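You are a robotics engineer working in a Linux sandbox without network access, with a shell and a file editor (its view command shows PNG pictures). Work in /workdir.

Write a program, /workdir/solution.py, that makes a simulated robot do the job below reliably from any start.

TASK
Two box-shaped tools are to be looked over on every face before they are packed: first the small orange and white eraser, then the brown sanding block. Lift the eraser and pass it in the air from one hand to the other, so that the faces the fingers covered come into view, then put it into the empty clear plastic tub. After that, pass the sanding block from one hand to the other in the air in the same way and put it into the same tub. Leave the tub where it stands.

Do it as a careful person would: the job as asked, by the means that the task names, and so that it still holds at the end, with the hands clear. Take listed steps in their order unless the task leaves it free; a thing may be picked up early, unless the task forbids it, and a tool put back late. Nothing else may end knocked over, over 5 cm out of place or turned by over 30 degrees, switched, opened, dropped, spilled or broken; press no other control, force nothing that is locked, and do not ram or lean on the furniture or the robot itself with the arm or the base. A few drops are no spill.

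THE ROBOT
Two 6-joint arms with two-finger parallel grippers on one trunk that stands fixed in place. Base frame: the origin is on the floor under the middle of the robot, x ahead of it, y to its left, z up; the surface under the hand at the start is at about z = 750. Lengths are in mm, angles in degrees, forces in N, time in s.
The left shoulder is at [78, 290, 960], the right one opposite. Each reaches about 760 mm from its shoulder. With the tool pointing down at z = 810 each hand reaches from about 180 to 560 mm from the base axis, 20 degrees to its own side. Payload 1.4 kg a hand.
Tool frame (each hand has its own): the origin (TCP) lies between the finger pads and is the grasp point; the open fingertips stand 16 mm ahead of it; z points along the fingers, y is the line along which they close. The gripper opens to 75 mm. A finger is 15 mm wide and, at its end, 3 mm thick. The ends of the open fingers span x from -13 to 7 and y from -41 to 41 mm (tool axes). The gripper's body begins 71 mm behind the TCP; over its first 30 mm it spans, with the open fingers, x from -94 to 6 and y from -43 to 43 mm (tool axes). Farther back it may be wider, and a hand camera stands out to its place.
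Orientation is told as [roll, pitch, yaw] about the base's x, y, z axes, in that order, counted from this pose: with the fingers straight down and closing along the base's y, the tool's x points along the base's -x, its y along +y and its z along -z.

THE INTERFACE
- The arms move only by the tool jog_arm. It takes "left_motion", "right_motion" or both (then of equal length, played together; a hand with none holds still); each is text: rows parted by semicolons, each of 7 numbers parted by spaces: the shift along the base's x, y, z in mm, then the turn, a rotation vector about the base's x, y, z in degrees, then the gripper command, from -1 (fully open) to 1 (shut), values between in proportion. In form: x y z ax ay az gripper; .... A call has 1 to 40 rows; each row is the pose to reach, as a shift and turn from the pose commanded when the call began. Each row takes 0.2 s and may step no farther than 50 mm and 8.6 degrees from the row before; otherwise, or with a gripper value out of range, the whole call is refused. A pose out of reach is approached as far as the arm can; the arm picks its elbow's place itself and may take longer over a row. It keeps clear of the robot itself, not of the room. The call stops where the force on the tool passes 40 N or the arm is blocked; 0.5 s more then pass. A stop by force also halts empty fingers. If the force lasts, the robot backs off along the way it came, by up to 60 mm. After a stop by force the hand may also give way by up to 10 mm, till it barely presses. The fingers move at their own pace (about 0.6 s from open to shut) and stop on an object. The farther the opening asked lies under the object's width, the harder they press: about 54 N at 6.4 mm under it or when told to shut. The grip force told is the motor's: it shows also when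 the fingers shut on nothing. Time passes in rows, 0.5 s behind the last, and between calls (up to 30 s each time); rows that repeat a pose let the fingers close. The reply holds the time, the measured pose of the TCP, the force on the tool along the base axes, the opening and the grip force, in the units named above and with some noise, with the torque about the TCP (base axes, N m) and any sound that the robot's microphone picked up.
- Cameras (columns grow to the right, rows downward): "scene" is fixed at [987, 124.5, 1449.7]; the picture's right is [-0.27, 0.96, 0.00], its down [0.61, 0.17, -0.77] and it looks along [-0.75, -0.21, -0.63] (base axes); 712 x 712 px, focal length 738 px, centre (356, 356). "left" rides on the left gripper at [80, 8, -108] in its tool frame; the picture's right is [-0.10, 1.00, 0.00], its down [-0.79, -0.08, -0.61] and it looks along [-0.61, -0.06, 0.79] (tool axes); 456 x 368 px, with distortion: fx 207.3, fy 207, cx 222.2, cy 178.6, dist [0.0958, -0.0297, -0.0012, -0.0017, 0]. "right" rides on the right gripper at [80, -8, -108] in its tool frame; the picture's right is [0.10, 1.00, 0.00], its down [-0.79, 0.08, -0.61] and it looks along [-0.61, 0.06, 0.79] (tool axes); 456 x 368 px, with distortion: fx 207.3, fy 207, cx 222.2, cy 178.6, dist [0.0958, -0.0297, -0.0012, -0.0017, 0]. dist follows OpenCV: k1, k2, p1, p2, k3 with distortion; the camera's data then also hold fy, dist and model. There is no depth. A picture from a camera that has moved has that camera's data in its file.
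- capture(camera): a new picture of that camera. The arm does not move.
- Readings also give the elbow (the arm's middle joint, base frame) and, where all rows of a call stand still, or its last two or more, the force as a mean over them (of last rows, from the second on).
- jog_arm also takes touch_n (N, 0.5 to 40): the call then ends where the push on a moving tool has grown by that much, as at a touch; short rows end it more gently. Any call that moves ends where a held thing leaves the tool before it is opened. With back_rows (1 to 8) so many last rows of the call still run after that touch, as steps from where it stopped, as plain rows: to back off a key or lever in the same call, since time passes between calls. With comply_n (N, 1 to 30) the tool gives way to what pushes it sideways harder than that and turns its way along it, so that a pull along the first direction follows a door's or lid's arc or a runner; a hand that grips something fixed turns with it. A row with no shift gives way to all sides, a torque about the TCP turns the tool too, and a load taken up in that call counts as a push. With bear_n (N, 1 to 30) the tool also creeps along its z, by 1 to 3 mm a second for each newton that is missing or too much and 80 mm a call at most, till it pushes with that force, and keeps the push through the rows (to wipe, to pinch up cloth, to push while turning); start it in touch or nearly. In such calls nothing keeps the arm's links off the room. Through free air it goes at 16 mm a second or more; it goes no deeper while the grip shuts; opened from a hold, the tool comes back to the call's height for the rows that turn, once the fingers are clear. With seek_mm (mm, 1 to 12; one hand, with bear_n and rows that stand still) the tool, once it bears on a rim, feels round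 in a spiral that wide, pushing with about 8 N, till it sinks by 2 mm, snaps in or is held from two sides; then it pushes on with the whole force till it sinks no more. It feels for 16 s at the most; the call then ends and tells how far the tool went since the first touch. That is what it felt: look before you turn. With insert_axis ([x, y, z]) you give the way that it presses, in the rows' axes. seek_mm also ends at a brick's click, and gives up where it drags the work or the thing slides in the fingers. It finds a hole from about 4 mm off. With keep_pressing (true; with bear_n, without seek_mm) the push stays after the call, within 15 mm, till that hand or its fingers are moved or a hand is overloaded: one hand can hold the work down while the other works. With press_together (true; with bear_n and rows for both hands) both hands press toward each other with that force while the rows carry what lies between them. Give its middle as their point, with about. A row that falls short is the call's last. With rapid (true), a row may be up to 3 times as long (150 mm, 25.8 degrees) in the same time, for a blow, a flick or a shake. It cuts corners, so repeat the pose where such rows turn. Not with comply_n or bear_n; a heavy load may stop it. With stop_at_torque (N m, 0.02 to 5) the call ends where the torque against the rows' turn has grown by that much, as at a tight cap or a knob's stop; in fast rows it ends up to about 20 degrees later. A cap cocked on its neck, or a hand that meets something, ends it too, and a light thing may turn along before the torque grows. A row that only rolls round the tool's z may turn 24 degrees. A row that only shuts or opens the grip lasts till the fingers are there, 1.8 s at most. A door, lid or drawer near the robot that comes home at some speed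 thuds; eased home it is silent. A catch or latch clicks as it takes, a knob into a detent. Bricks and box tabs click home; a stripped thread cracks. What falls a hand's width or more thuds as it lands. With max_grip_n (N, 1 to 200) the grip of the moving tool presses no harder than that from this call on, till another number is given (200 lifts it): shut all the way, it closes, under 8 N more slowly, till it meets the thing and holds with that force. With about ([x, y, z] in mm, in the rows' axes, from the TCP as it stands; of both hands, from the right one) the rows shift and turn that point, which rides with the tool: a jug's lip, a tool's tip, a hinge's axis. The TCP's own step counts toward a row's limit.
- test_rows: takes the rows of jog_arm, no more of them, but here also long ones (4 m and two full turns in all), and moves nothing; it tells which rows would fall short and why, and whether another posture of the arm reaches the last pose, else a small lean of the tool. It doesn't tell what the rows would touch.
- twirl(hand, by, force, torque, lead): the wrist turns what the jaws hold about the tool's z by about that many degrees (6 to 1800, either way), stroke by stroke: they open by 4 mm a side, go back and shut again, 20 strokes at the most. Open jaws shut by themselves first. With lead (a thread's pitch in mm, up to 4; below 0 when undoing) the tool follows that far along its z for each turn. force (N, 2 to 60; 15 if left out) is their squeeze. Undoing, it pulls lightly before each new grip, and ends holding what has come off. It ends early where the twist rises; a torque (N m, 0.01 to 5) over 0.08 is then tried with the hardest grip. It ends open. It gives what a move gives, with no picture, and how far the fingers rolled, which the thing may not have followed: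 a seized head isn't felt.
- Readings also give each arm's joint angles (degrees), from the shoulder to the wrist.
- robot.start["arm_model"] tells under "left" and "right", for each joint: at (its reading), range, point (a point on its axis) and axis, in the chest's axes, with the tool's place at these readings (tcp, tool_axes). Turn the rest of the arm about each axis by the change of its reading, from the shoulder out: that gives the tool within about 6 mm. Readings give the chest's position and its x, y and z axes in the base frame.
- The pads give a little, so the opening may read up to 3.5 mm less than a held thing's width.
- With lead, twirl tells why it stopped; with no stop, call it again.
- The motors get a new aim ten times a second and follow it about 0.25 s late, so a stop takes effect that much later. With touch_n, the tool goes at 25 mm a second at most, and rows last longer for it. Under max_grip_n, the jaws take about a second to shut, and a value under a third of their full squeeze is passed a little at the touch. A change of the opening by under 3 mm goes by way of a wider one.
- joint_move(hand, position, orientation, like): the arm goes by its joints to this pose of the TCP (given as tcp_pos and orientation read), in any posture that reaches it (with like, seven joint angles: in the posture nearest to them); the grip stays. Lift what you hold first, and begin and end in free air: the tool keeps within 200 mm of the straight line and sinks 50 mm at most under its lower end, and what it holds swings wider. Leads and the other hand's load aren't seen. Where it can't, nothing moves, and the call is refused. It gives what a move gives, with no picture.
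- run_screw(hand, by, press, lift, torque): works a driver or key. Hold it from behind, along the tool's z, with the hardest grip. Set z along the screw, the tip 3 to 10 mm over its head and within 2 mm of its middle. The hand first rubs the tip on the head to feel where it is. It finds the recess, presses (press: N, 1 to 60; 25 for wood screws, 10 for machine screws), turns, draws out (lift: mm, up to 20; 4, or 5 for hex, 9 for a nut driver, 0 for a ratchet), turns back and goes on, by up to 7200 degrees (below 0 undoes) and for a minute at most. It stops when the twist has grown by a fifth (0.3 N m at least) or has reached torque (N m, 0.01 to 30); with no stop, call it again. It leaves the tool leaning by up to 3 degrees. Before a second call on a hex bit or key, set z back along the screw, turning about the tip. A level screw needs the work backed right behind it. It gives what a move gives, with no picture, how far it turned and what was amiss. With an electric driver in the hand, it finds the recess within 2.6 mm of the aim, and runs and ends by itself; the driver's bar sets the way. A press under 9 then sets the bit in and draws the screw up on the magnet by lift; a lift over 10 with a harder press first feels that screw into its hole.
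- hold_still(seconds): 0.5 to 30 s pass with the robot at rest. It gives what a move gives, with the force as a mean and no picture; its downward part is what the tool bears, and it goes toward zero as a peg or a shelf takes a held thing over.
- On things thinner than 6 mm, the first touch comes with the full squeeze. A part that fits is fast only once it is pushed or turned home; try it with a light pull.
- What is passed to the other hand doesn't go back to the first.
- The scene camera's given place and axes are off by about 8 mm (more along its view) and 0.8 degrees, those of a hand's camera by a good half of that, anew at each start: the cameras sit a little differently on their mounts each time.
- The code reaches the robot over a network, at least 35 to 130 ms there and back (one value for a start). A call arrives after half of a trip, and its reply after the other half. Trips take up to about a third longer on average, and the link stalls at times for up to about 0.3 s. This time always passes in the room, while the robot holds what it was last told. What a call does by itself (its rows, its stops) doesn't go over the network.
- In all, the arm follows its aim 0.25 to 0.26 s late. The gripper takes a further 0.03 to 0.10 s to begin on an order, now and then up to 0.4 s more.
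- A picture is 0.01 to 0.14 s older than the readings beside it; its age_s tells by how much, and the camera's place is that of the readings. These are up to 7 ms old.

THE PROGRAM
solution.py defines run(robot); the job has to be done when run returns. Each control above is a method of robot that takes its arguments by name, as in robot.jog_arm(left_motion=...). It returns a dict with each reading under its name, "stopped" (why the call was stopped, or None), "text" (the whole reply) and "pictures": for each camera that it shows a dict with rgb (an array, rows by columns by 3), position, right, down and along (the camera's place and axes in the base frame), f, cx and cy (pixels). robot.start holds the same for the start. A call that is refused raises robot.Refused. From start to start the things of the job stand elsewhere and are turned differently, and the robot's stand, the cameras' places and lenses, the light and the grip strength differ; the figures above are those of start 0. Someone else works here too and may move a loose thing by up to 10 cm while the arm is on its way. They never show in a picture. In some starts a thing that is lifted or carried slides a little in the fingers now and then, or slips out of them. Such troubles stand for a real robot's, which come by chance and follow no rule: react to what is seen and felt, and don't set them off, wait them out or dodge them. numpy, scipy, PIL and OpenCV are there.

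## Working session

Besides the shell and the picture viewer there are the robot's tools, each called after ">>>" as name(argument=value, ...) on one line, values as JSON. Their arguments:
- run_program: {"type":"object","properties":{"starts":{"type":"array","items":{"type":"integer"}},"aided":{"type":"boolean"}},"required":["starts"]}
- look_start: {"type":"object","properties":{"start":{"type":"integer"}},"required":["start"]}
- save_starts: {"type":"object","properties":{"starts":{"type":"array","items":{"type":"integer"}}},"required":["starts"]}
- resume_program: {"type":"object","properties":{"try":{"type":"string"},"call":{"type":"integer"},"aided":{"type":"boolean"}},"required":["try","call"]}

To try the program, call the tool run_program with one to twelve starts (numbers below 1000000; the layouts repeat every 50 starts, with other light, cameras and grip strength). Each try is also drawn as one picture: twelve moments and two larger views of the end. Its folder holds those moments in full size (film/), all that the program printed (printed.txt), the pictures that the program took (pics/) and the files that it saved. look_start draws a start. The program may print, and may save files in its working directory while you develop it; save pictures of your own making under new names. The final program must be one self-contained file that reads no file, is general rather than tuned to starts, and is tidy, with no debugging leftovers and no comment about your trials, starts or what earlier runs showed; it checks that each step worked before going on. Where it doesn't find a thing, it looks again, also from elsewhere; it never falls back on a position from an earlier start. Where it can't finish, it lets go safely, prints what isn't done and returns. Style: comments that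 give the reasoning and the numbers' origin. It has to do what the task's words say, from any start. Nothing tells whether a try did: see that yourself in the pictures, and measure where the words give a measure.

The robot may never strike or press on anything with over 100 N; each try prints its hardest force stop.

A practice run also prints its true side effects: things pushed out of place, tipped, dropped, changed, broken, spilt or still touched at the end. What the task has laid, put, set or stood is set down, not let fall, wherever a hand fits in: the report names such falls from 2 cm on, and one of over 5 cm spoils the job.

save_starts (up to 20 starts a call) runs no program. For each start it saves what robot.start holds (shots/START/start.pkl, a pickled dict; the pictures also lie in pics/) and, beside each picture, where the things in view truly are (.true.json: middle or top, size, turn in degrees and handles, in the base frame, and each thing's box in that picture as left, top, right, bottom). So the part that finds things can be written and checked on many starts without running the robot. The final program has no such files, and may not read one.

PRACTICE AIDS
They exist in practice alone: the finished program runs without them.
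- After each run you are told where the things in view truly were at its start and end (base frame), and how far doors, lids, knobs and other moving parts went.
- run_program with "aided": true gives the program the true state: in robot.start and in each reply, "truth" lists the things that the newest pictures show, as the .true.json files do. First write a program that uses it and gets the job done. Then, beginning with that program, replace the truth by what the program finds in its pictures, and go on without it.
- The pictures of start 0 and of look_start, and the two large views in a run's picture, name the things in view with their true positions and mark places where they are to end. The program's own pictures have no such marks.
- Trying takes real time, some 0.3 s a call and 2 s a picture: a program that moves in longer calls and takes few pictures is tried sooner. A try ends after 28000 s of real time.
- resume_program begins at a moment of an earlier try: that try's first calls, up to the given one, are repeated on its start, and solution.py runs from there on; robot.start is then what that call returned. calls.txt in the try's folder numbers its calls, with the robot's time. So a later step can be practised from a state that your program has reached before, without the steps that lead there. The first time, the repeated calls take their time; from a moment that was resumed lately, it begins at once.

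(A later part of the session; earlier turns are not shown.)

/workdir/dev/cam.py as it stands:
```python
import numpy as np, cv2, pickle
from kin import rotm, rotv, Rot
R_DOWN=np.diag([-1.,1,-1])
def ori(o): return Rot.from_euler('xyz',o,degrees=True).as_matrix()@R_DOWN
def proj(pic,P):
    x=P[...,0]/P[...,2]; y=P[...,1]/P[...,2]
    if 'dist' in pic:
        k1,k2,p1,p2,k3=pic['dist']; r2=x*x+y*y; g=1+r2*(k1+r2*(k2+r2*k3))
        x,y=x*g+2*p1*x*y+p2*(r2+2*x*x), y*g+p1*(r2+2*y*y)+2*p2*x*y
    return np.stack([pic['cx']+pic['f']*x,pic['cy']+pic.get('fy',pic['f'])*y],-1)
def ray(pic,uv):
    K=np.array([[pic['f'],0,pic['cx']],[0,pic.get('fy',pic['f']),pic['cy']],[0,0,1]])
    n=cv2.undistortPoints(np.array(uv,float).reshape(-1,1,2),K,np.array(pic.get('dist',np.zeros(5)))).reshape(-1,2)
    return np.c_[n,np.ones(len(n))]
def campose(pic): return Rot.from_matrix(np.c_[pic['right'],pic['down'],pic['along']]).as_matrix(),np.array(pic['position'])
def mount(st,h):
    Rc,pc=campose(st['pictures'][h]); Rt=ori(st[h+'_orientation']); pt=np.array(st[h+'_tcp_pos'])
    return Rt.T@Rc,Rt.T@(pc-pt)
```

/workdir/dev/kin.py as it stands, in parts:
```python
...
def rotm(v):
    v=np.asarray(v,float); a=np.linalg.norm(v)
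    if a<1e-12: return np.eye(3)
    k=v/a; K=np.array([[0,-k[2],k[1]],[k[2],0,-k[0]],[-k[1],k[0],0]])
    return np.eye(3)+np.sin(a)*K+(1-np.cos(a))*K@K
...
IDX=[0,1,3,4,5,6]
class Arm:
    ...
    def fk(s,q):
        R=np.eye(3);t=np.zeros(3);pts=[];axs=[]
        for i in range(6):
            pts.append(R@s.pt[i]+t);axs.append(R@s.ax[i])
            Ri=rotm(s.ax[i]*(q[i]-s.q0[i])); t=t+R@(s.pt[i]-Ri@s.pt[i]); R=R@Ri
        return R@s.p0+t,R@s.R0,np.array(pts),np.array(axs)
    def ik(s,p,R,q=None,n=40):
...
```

View /workdir/dev/a.jpg

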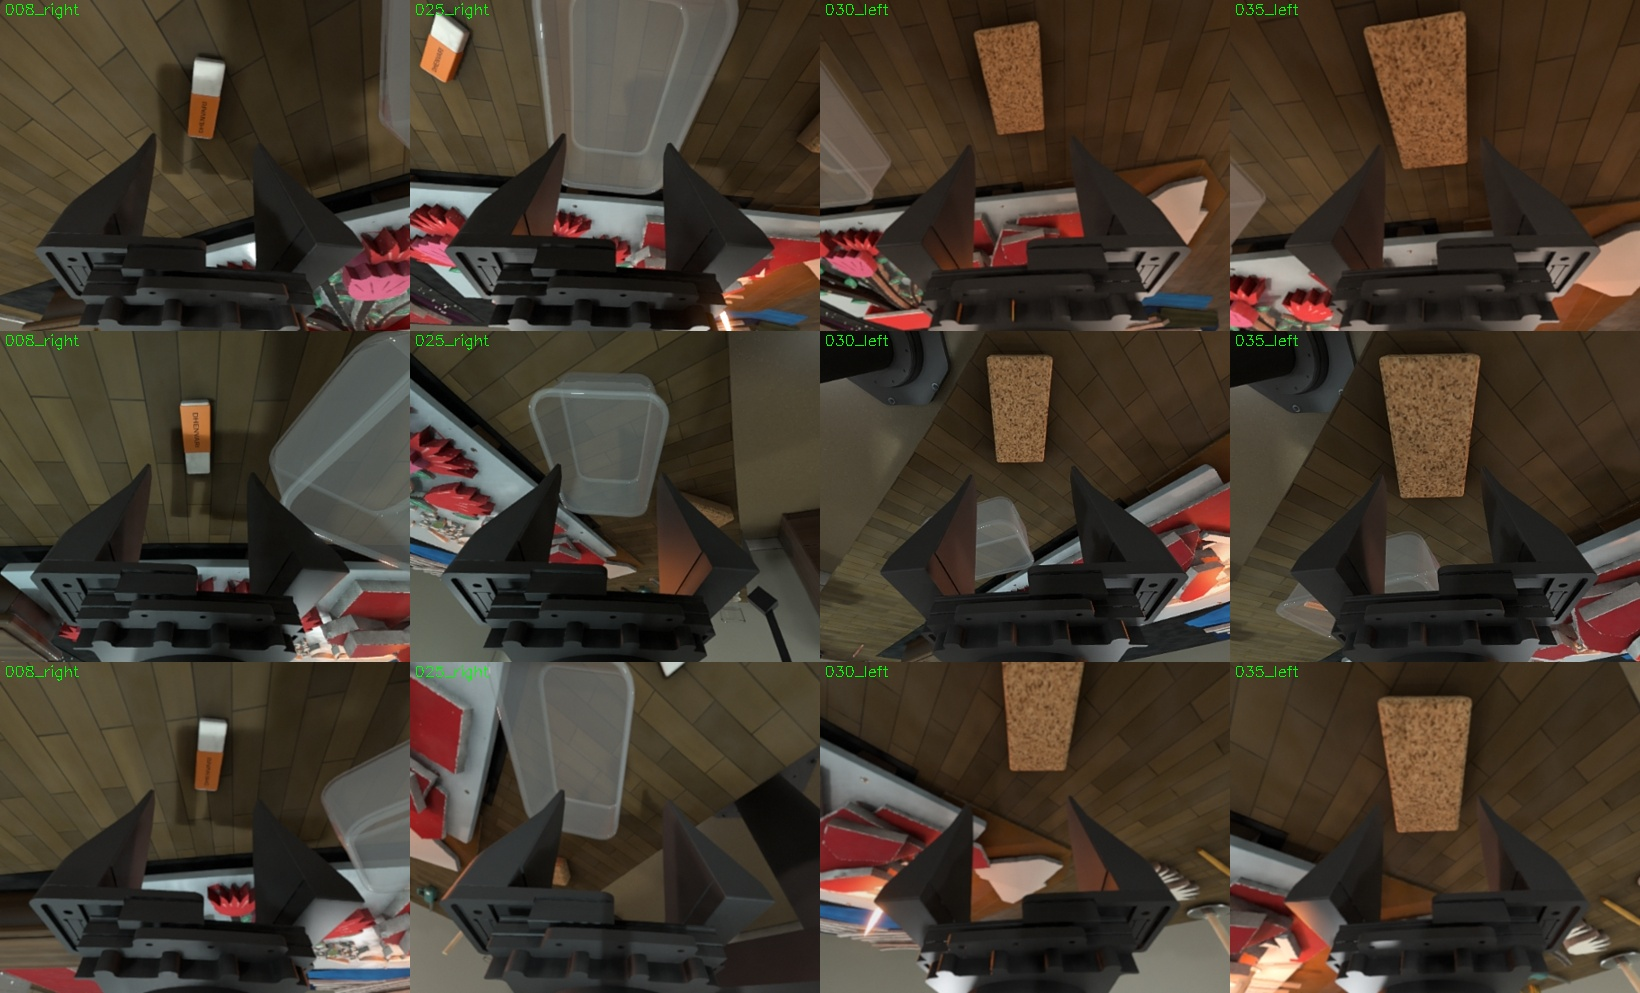

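```bash
cd /workdir/dev; cat > lag.py <<'E'
from cam import *
from kin import *
import sys
np.set_printoptions(precision=1,suppress=True,linewidth=200)
def load(path,h):
    log=pickle.load(open(path,'rb')); st=log[0][1]; a=Arm(st,h)
    pc=np.array(st[h+'_tcp_pos']); Rc=ori(st[h+'_orientation']); q=a.q0; out=[]
    ql=q
    for t,r in log[1:]:
        m=r.get('args',{}).get(h+'_motion')
        if not m: continue
        row=np.array(m.split(';')[-1].split(),float); pc=pc+row[:3]; Rc=rotm(np.radians(row[3:6]))@Rc
        qm=np.radians(np.array(r[h+'_joint angles'])[IDX]); qc,ok=a.ik(pc,Rc,qm,n=100)
        fe=a.fk(qm)[0]-r[h+'_tcp_pos']
        out.append((np.degrees(qm),np.degrees(qm-ql),np.degrees(qc-qm),pc-r[h+'_tcp_pos'],fe,len(m.split(';')))); ql=qm
    return out
if __name__=='__main__':
  for s,h in ((25,'right'),(25,'left'),(0,'right')):
    print(s,h)
    for o in load(f'../runs/005_start{s}/log.pkl',h): print('dq',o[1],'lag',o[2],'mm',o[3],'fk',o[4],o[5])
  log=pickle.load(open('../runs/005_start25/log.pkl','rb'))
  for t,r in log:
    e=[x['centre'] for x in r.get('truth',[]) if x['name']=='eraser']
    if 'pictures' in r and r['pictures']: print(t,e,end='; ')
E
python3 lag.py
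```

```text
25 right
dq [  26.5   -9.3   60.8 -140.5   -0.3   26.4] lag [ 0.  -0.3  0.4 -0.9 -0.2  0.1] mm [-0.6  1.3  2.4] fk [ 0.4  0.4 -0.1] 14
dq [  13.5   66.5 -118.2  134.7    0.    25.7] lag [ 0.   0.2  0.6 -0.6 -0.1 -0. ] mm [-0.3  1.1 -4.2] fk [-0.1  0.7  0.2] 13
dq [ -0.1   9.5 -10.1   3.6  -0.2  -0.1] lag [ 0.   2.   3.6 -3.7 -0.1 -0.1] mm [  5.8   2.5 -30.4] fk [0.3 0.6 0.7] 5
dq [ 0.1  3.  -4.3  1.7  0.  -0.1] lag [-0.   3.6 10.6 -8.3 -0.1 -0.3] mm [ 10.6   3.  -72.5] fk [0.1 0.7 0.3] 4
dq [-0.1 -0.8  4.9 -3.   0.  -0.1] lag [ 0.1  4.8  5.7 -5.6 -0.1 -0.2] mm [ 14.2   4.2 -63.1] fk [ 0.4  0.1 -0.1] 1
dq [ 0.  -0.3  1.2 -1.   0.   0. ] lag [ 0.1  5.5  4.5 -5.1 -0.1 -0.2] mm [ 13.4   4.6 -64. ] fk [-0.1  0.6  0.3] 1
dq [-0.1 -0.4  1.9 -1.4  0.   0. ] lag [ 0.2  6.3  2.6 -4.1 -0.1 -0.2] mm [ 14.1   5.7 -63.8] fk [ 0.2  0.7 -0.2] 1
dq [ 0.1  0.   0.3 -0.3  0.   0. ] lag [ 0.1  6.8  2.3 -4.2 -0.1 -0.2] mm [ 14.2   4.4 -66.3] fk [ 0.1  0.3 -0.1] 1
dq [ 0.  -0.3  2.  -1.7  0.   0. ] lag [ 0.1  7.5  0.3 -2.9 -0.1 -0.2] mm [ 14.7   5.  -64. ] fk [0.3 0.8 0.1] 1
dq [ 0.   0.   0.1 -0.5  0.   0. ] lag [ 0.1  7.9  0.2 -2.9 -0.1 -0.2] mm [ 12.8   4.2 -67.3] fk [0.  0.4 0.1] 1
dq [ 0.   0.   1.  -0.9  0.   0. ] lag [ 0.1  8.   0.  -2.8 -0.1 -0.2] mm [ 13.5   4.  -67. ] fk [0.3 0.1 0.1] 1
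dq [  0.    1.4 -13.7  11.9   0.    0. ] lag [ 0.1 -8.  12.9 -7.7 -0.1 -0.2] mm [14.8  4.8 25.6] fk [0.5 0.6 0.1] 4
dq [  23.9  -12.2   12.4  -10.     0.  -108. ] lag [ 1.5  0.8 -7.   3.6  6.1  0.6] mm [12.8  6.5 34.5] fk [0.1 0.3 0.4] 19
dq [ 0.1  3.4 -8.5  4.4  0.  -0.1] lag [ 1.4 -1.1  9.  -5.   5.9  0.3] mm [69.2 52.7  4.8] fk [-0.   0.9  0.1] 3
dq [ 0.   0.2 -1.8  1.6  0.   0. ] lag [ 1.4 -8.4 10.8 -6.1  5.9  0.2] mm [70.3 53.2 79. ] fk [-0.2  0.4  0.2] 3
dq [-51.4 -54.4  70.   -2.1   0.1  68.1] lag [  6.5  24.2 -54.8   6.1  -8.6   5.4] mm [69.2 52.7 82.1] fk [ 0.6  0.3 -0.1] 18
25 left
dq [ -23.3   -6.6   58.1 -140.6    0.4  -23.5] lag [-0.  -0.4  0.7 -1.1  0.1 -0.2] mm [-1.9  1.   2.1] fk [ 0.3  0.2 -0.1] 14
dq [  -8.2   66.6 -122.   132.8    0.5   30.1] lag [-0.1  0.4 -0.8  0.5 -0.   0.5] mm [0.6 0.7 0.2] fk [0.3 0.1 0.2] 15
dq [ -0.3  12.3 -12.1   3.8  -0.4   0.6] lag [-0.  -0.9 -0.6  9.3 -0.1  0.4] mm [-33.6  -4.5  13.1] fk [-0.4  0.5 -0.1] 4
dq [-0.1 -2.9 11.8  2.8 -0.1  0.3] lag [ 0.1 -1.  -0.7  5.9 -0.   0. ] mm [-19.   -2.8  16.2] fk [-0.   0.6 -0.1] 3
dq [ 0.2 -1.5 -0.5  0.   0.1 -0.1] lag [ -0.1 -16.9   1.1   0.2  -0.1   0.2] mm [-24.9  -2.6 143.1] fk [-0.1  0.4  0.4] 4
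dq [ 40.1 -18.5  15.1  -6.1   5.9 -59.1] lag [  0.    6.7 -42.6  12.9   0.5  -0.8] mm [  3.7   0.2 136. ] fk [0.4 0.2 0.4] 15
dq [ -0.3  11.8 -24.    7.6  -0.7  -0.9] lag [-3.4 -9.6 10.  -7.6 -4.9 -3.5] mm [ 73.1 -17.7  91. ] fk [ 0.1  0.3 -0.1] 4
dq [ 0.   0.5 -1.7 -1.5  0.   0. ] lag [ -3.4 -16.8  11.7  -6.   -4.9  -3.6] mm [ 64.  -12.5 166.9] fk [-0.   0.  -0.4] 3
dq [-50.8 -50.1  68.9   3.8  -6.4   8.6] lag [  5.6  11.6 -57.2  -5.7  -7.3   5.4] mm [ 86.  -31.4 169.8] fk [ 0.1  0.6 -0.1] 13
0 right
dq [  31.7   -8.1   59.5 -140.6   -0.4   31.5] lag [ 0.  -0.8  0.7 -0.6 -0.2  0.1] mm [-2.7  1.2  3. ] fk [ 0.1  0.3 -0.3] 15
dq [  7.1  54.7 -97.9 131.3   0.5  67.3] lag [ 0.3  1.  -1.   0.6 -0.1  0.2] mm [-0.3  2.4 -4. ] fk [-0.  -0.  -0.3] 16
dq [ 0.1  6.   5.  -9.7 -0.2  0. ] lag [ 0.1  0.9 -0.2 -0.  -0.6 -0. ] mm [-1.2  2.5 -6.2] fk [ 0.3  0.5 -0.3] 5
dq [-0.1  2.1  2.  -4.3 -0.8 -0.4] lag [ 0.   0.5  0.5 -0.3 -0.2  0.1] mm [-2.7  1.  -6.1] fk [ 0.4  0.3 -0.2] 2
dq [ 0.   0.1  0.6 -0.8  0.1  0. ] lag [ 0.   0.8  0.1 -0.1 -0.3  0.1] mm [-2.8  1.4 -6.8] fk [ 0.1  0.4 -0.3] 1
dq [ 0.   0.4  0.2 -0.5  0.   0. ] lag [ 0.   0.8  0.1 -0.2 -0.3  0.1] mm [-2.5  1.4 -6.9] fk [ 0.1  0.4 -0.5] 1
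dq [ 0.   0.6  0.  -0.3  0.   0. ] lag [ 0.   0.6  0.3 -0.4 -0.3  0.1] mm [-1.8  1.1 -6. ] fk [ 0.  -0.  -0.4] 1
dq [ 0.   0.   0.  -0.1  0.   0. ] lag [ 0.   1.   0.5 -0.9 -0.3  0.1] mm [-1.8  1.4 -9.8] fk [ 0.4  0.3 -0.2] 1
dq [0.  0.  0.  0.1 0.  0. ] lag [ 0.   1.4  0.7 -1.6 -0.3  0.1] mm [ -1.8   1.1 -13.7] fk [ 0.  -0.  -0.1] 1
dq [ 0.   0.   0.  -0.1 -0.1  0. ] lag [ 0.   1.8  0.7 -2.  -0.2  0.1] mm [ -1.9   1.4 -17.5] fk [0.3 0.6 0.2] 1
dq [0. 0. 0. 0. 0. 0.] lag [ 0.   2.3  0.8 -2.6 -0.2  0.1] mm [ -1.8   1.4 -21.5] fk [0.4 0.6 0.2] 1
dq [  0.   -5.  -15.2  21.9   0.   -0.1] lag [ 0.  -0.7 -1.2  0.8 -0.3  0.2] mm [ 3.1  1.8 10.5] fk [ 0.1  0.3 -0.3] 4
dq [  35.2   -5.3   -3.9    8.6   -0.8 -119.7] lag [  4.7   0.9  -5.    0.4   0.5 -15.9] mm [-10.9  30.4  13.9] fk [-0.   0.4  0. ] 26
dq [  4.9  -3.7  20.5 -18.    0.6 -15.8] lag [  4.2  -0.4  -2.2   2.3   0.9 -16.5] mm [-10.7  30.8  12.9] fk [-0.4  0.3 -0.3] 3
dq [ -0.1   0.3 -18.9  18.3   0.1  -0.2] lag [  4.3   2.7  -8.    0.1   0.8 -16.3] mm [-9.8 32.4 12.7] fk [ 0.3 -0.  -0. ] 3
dq [-60.5 -35.   43.4  -7.7   1.   54.4] lag [  7.6  -4.7   3.5   1.5  -0.2 -11.9] mm [-12.   31.1   9.2] fk [0.5 0.4 0.3] 17
start [[530.0, -163.0, 756.0]]; cal [[530.0, -163.0, 756.0]]; cal [[530.0, -163.0, 756.0]]; eraser [[530.0, -163.0, 756.0]]; eraser [[535.0, -155.0, 756.0]]; eraser [[576.0, -90.0, 756.0]]; touch [[576.0, -90.0, 756.0]]; scrap tub [[576.0, -90.0, 756.0]]; scrap tub [[576.0, -90.0, 756.0]]; sanding block [[576.0, -90.0, 756.0]]; sanding block [[576.0, -90.0, 756.0]]; sanding block [[576.0, -90.0, 756.0]]; scrap tub [[576.0, -90.0, 756.0]]; scrap tub [[576.0, -90.0, 756.0]]; 
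```

```bash
cd /workdir/dev; cat > col.py <<'E'
import cv2,numpy as np,glob
def maps(f,crop=None):
    im=cv2.imread(f)
    if crop: im=im[crop[1]:crop[3],crop[0]:crop[2]]; im=cv2.resize(im,(456,260))
    else: im=im[:260]
    s=cv2.GaussianBlur(im.astype(np.float32),(0,0),1.0); l=np.log(s+6)
    a=l[...,2]-l[...,1]; b=l[...,2]-l[...,0]; 
    c=lambda x,lo,hi: cv2.applyColorMap(np.clip((x-lo)/(hi-lo)*255,0,255).astype(np.uint8),cv2.COLORMAP_TURBO)
    return np.hstack([im,c(a,-.1,.9),c(b,-.2,1.8),c(s[...,2]-s[...,1],-10,90)])
g=lambda s,i: sorted(glob.glob(f'../runs/005_start{s}/pics/*.png'))[5:][i]
cv2.imwrite('a.jpg',cv2.resize(np.vstack([maps(g(1,6)),maps(g(7,1)),maps('../shots/1/pics/000_scene.png',(256,240,712,660)),maps('../shots/31/pics/000_scene.png',(150,380,712,700))]),None,fx=.85,fy=.85))
E
python3 col.py
```

```text
(no output)
```

View /workdir/dev/a.jpg

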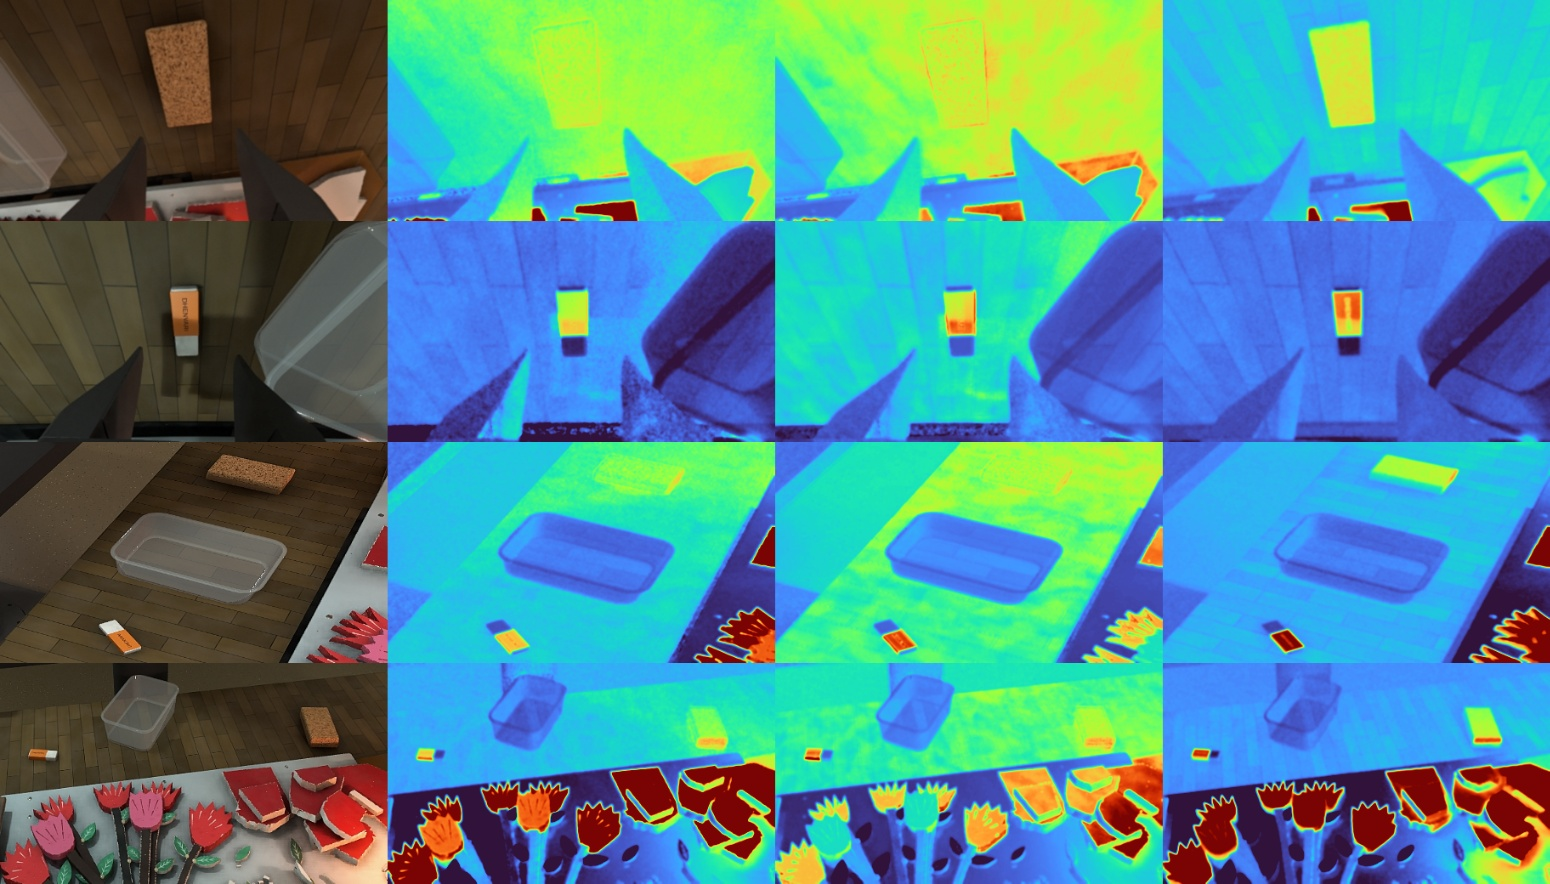

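```bash
cd /workdir/dev; python3 - <<'E'
import cv2,numpy as np,glob
g=lambda s,i: sorted(glob.glob(f'../runs/005_start{s}/pics/*.png'))[5:][i]
def z(f,x,y,w,h,s):
    im=cv2.imread(f)[y:y+h,x:x+w]; im=(255*(im/255.)**0.75).astype(np.uint8); return cv2.resize(im,(s*w//h,s),interpolation=cv2.INTER_CUBIC)
top=np.hstack([z('../shots/23/pics/000_scene.png',95,548,90,90,330),z('../shots/32/pics/000_scene.png',105,363,90,90,330),z(g(1,2),180,70,110,110,330),z('../shots/32/pics/000_scene.png',410,505,150,150,330)])
bot=np.hstack([z('../shots/32/pics/000_scene.png',115,400,264,230,575),z(g(1,4),110,0,264,230,575)])
cv2.imwrite('a.jpg',np.vstack([top,bot]))
E
```

```text
(no output)
```

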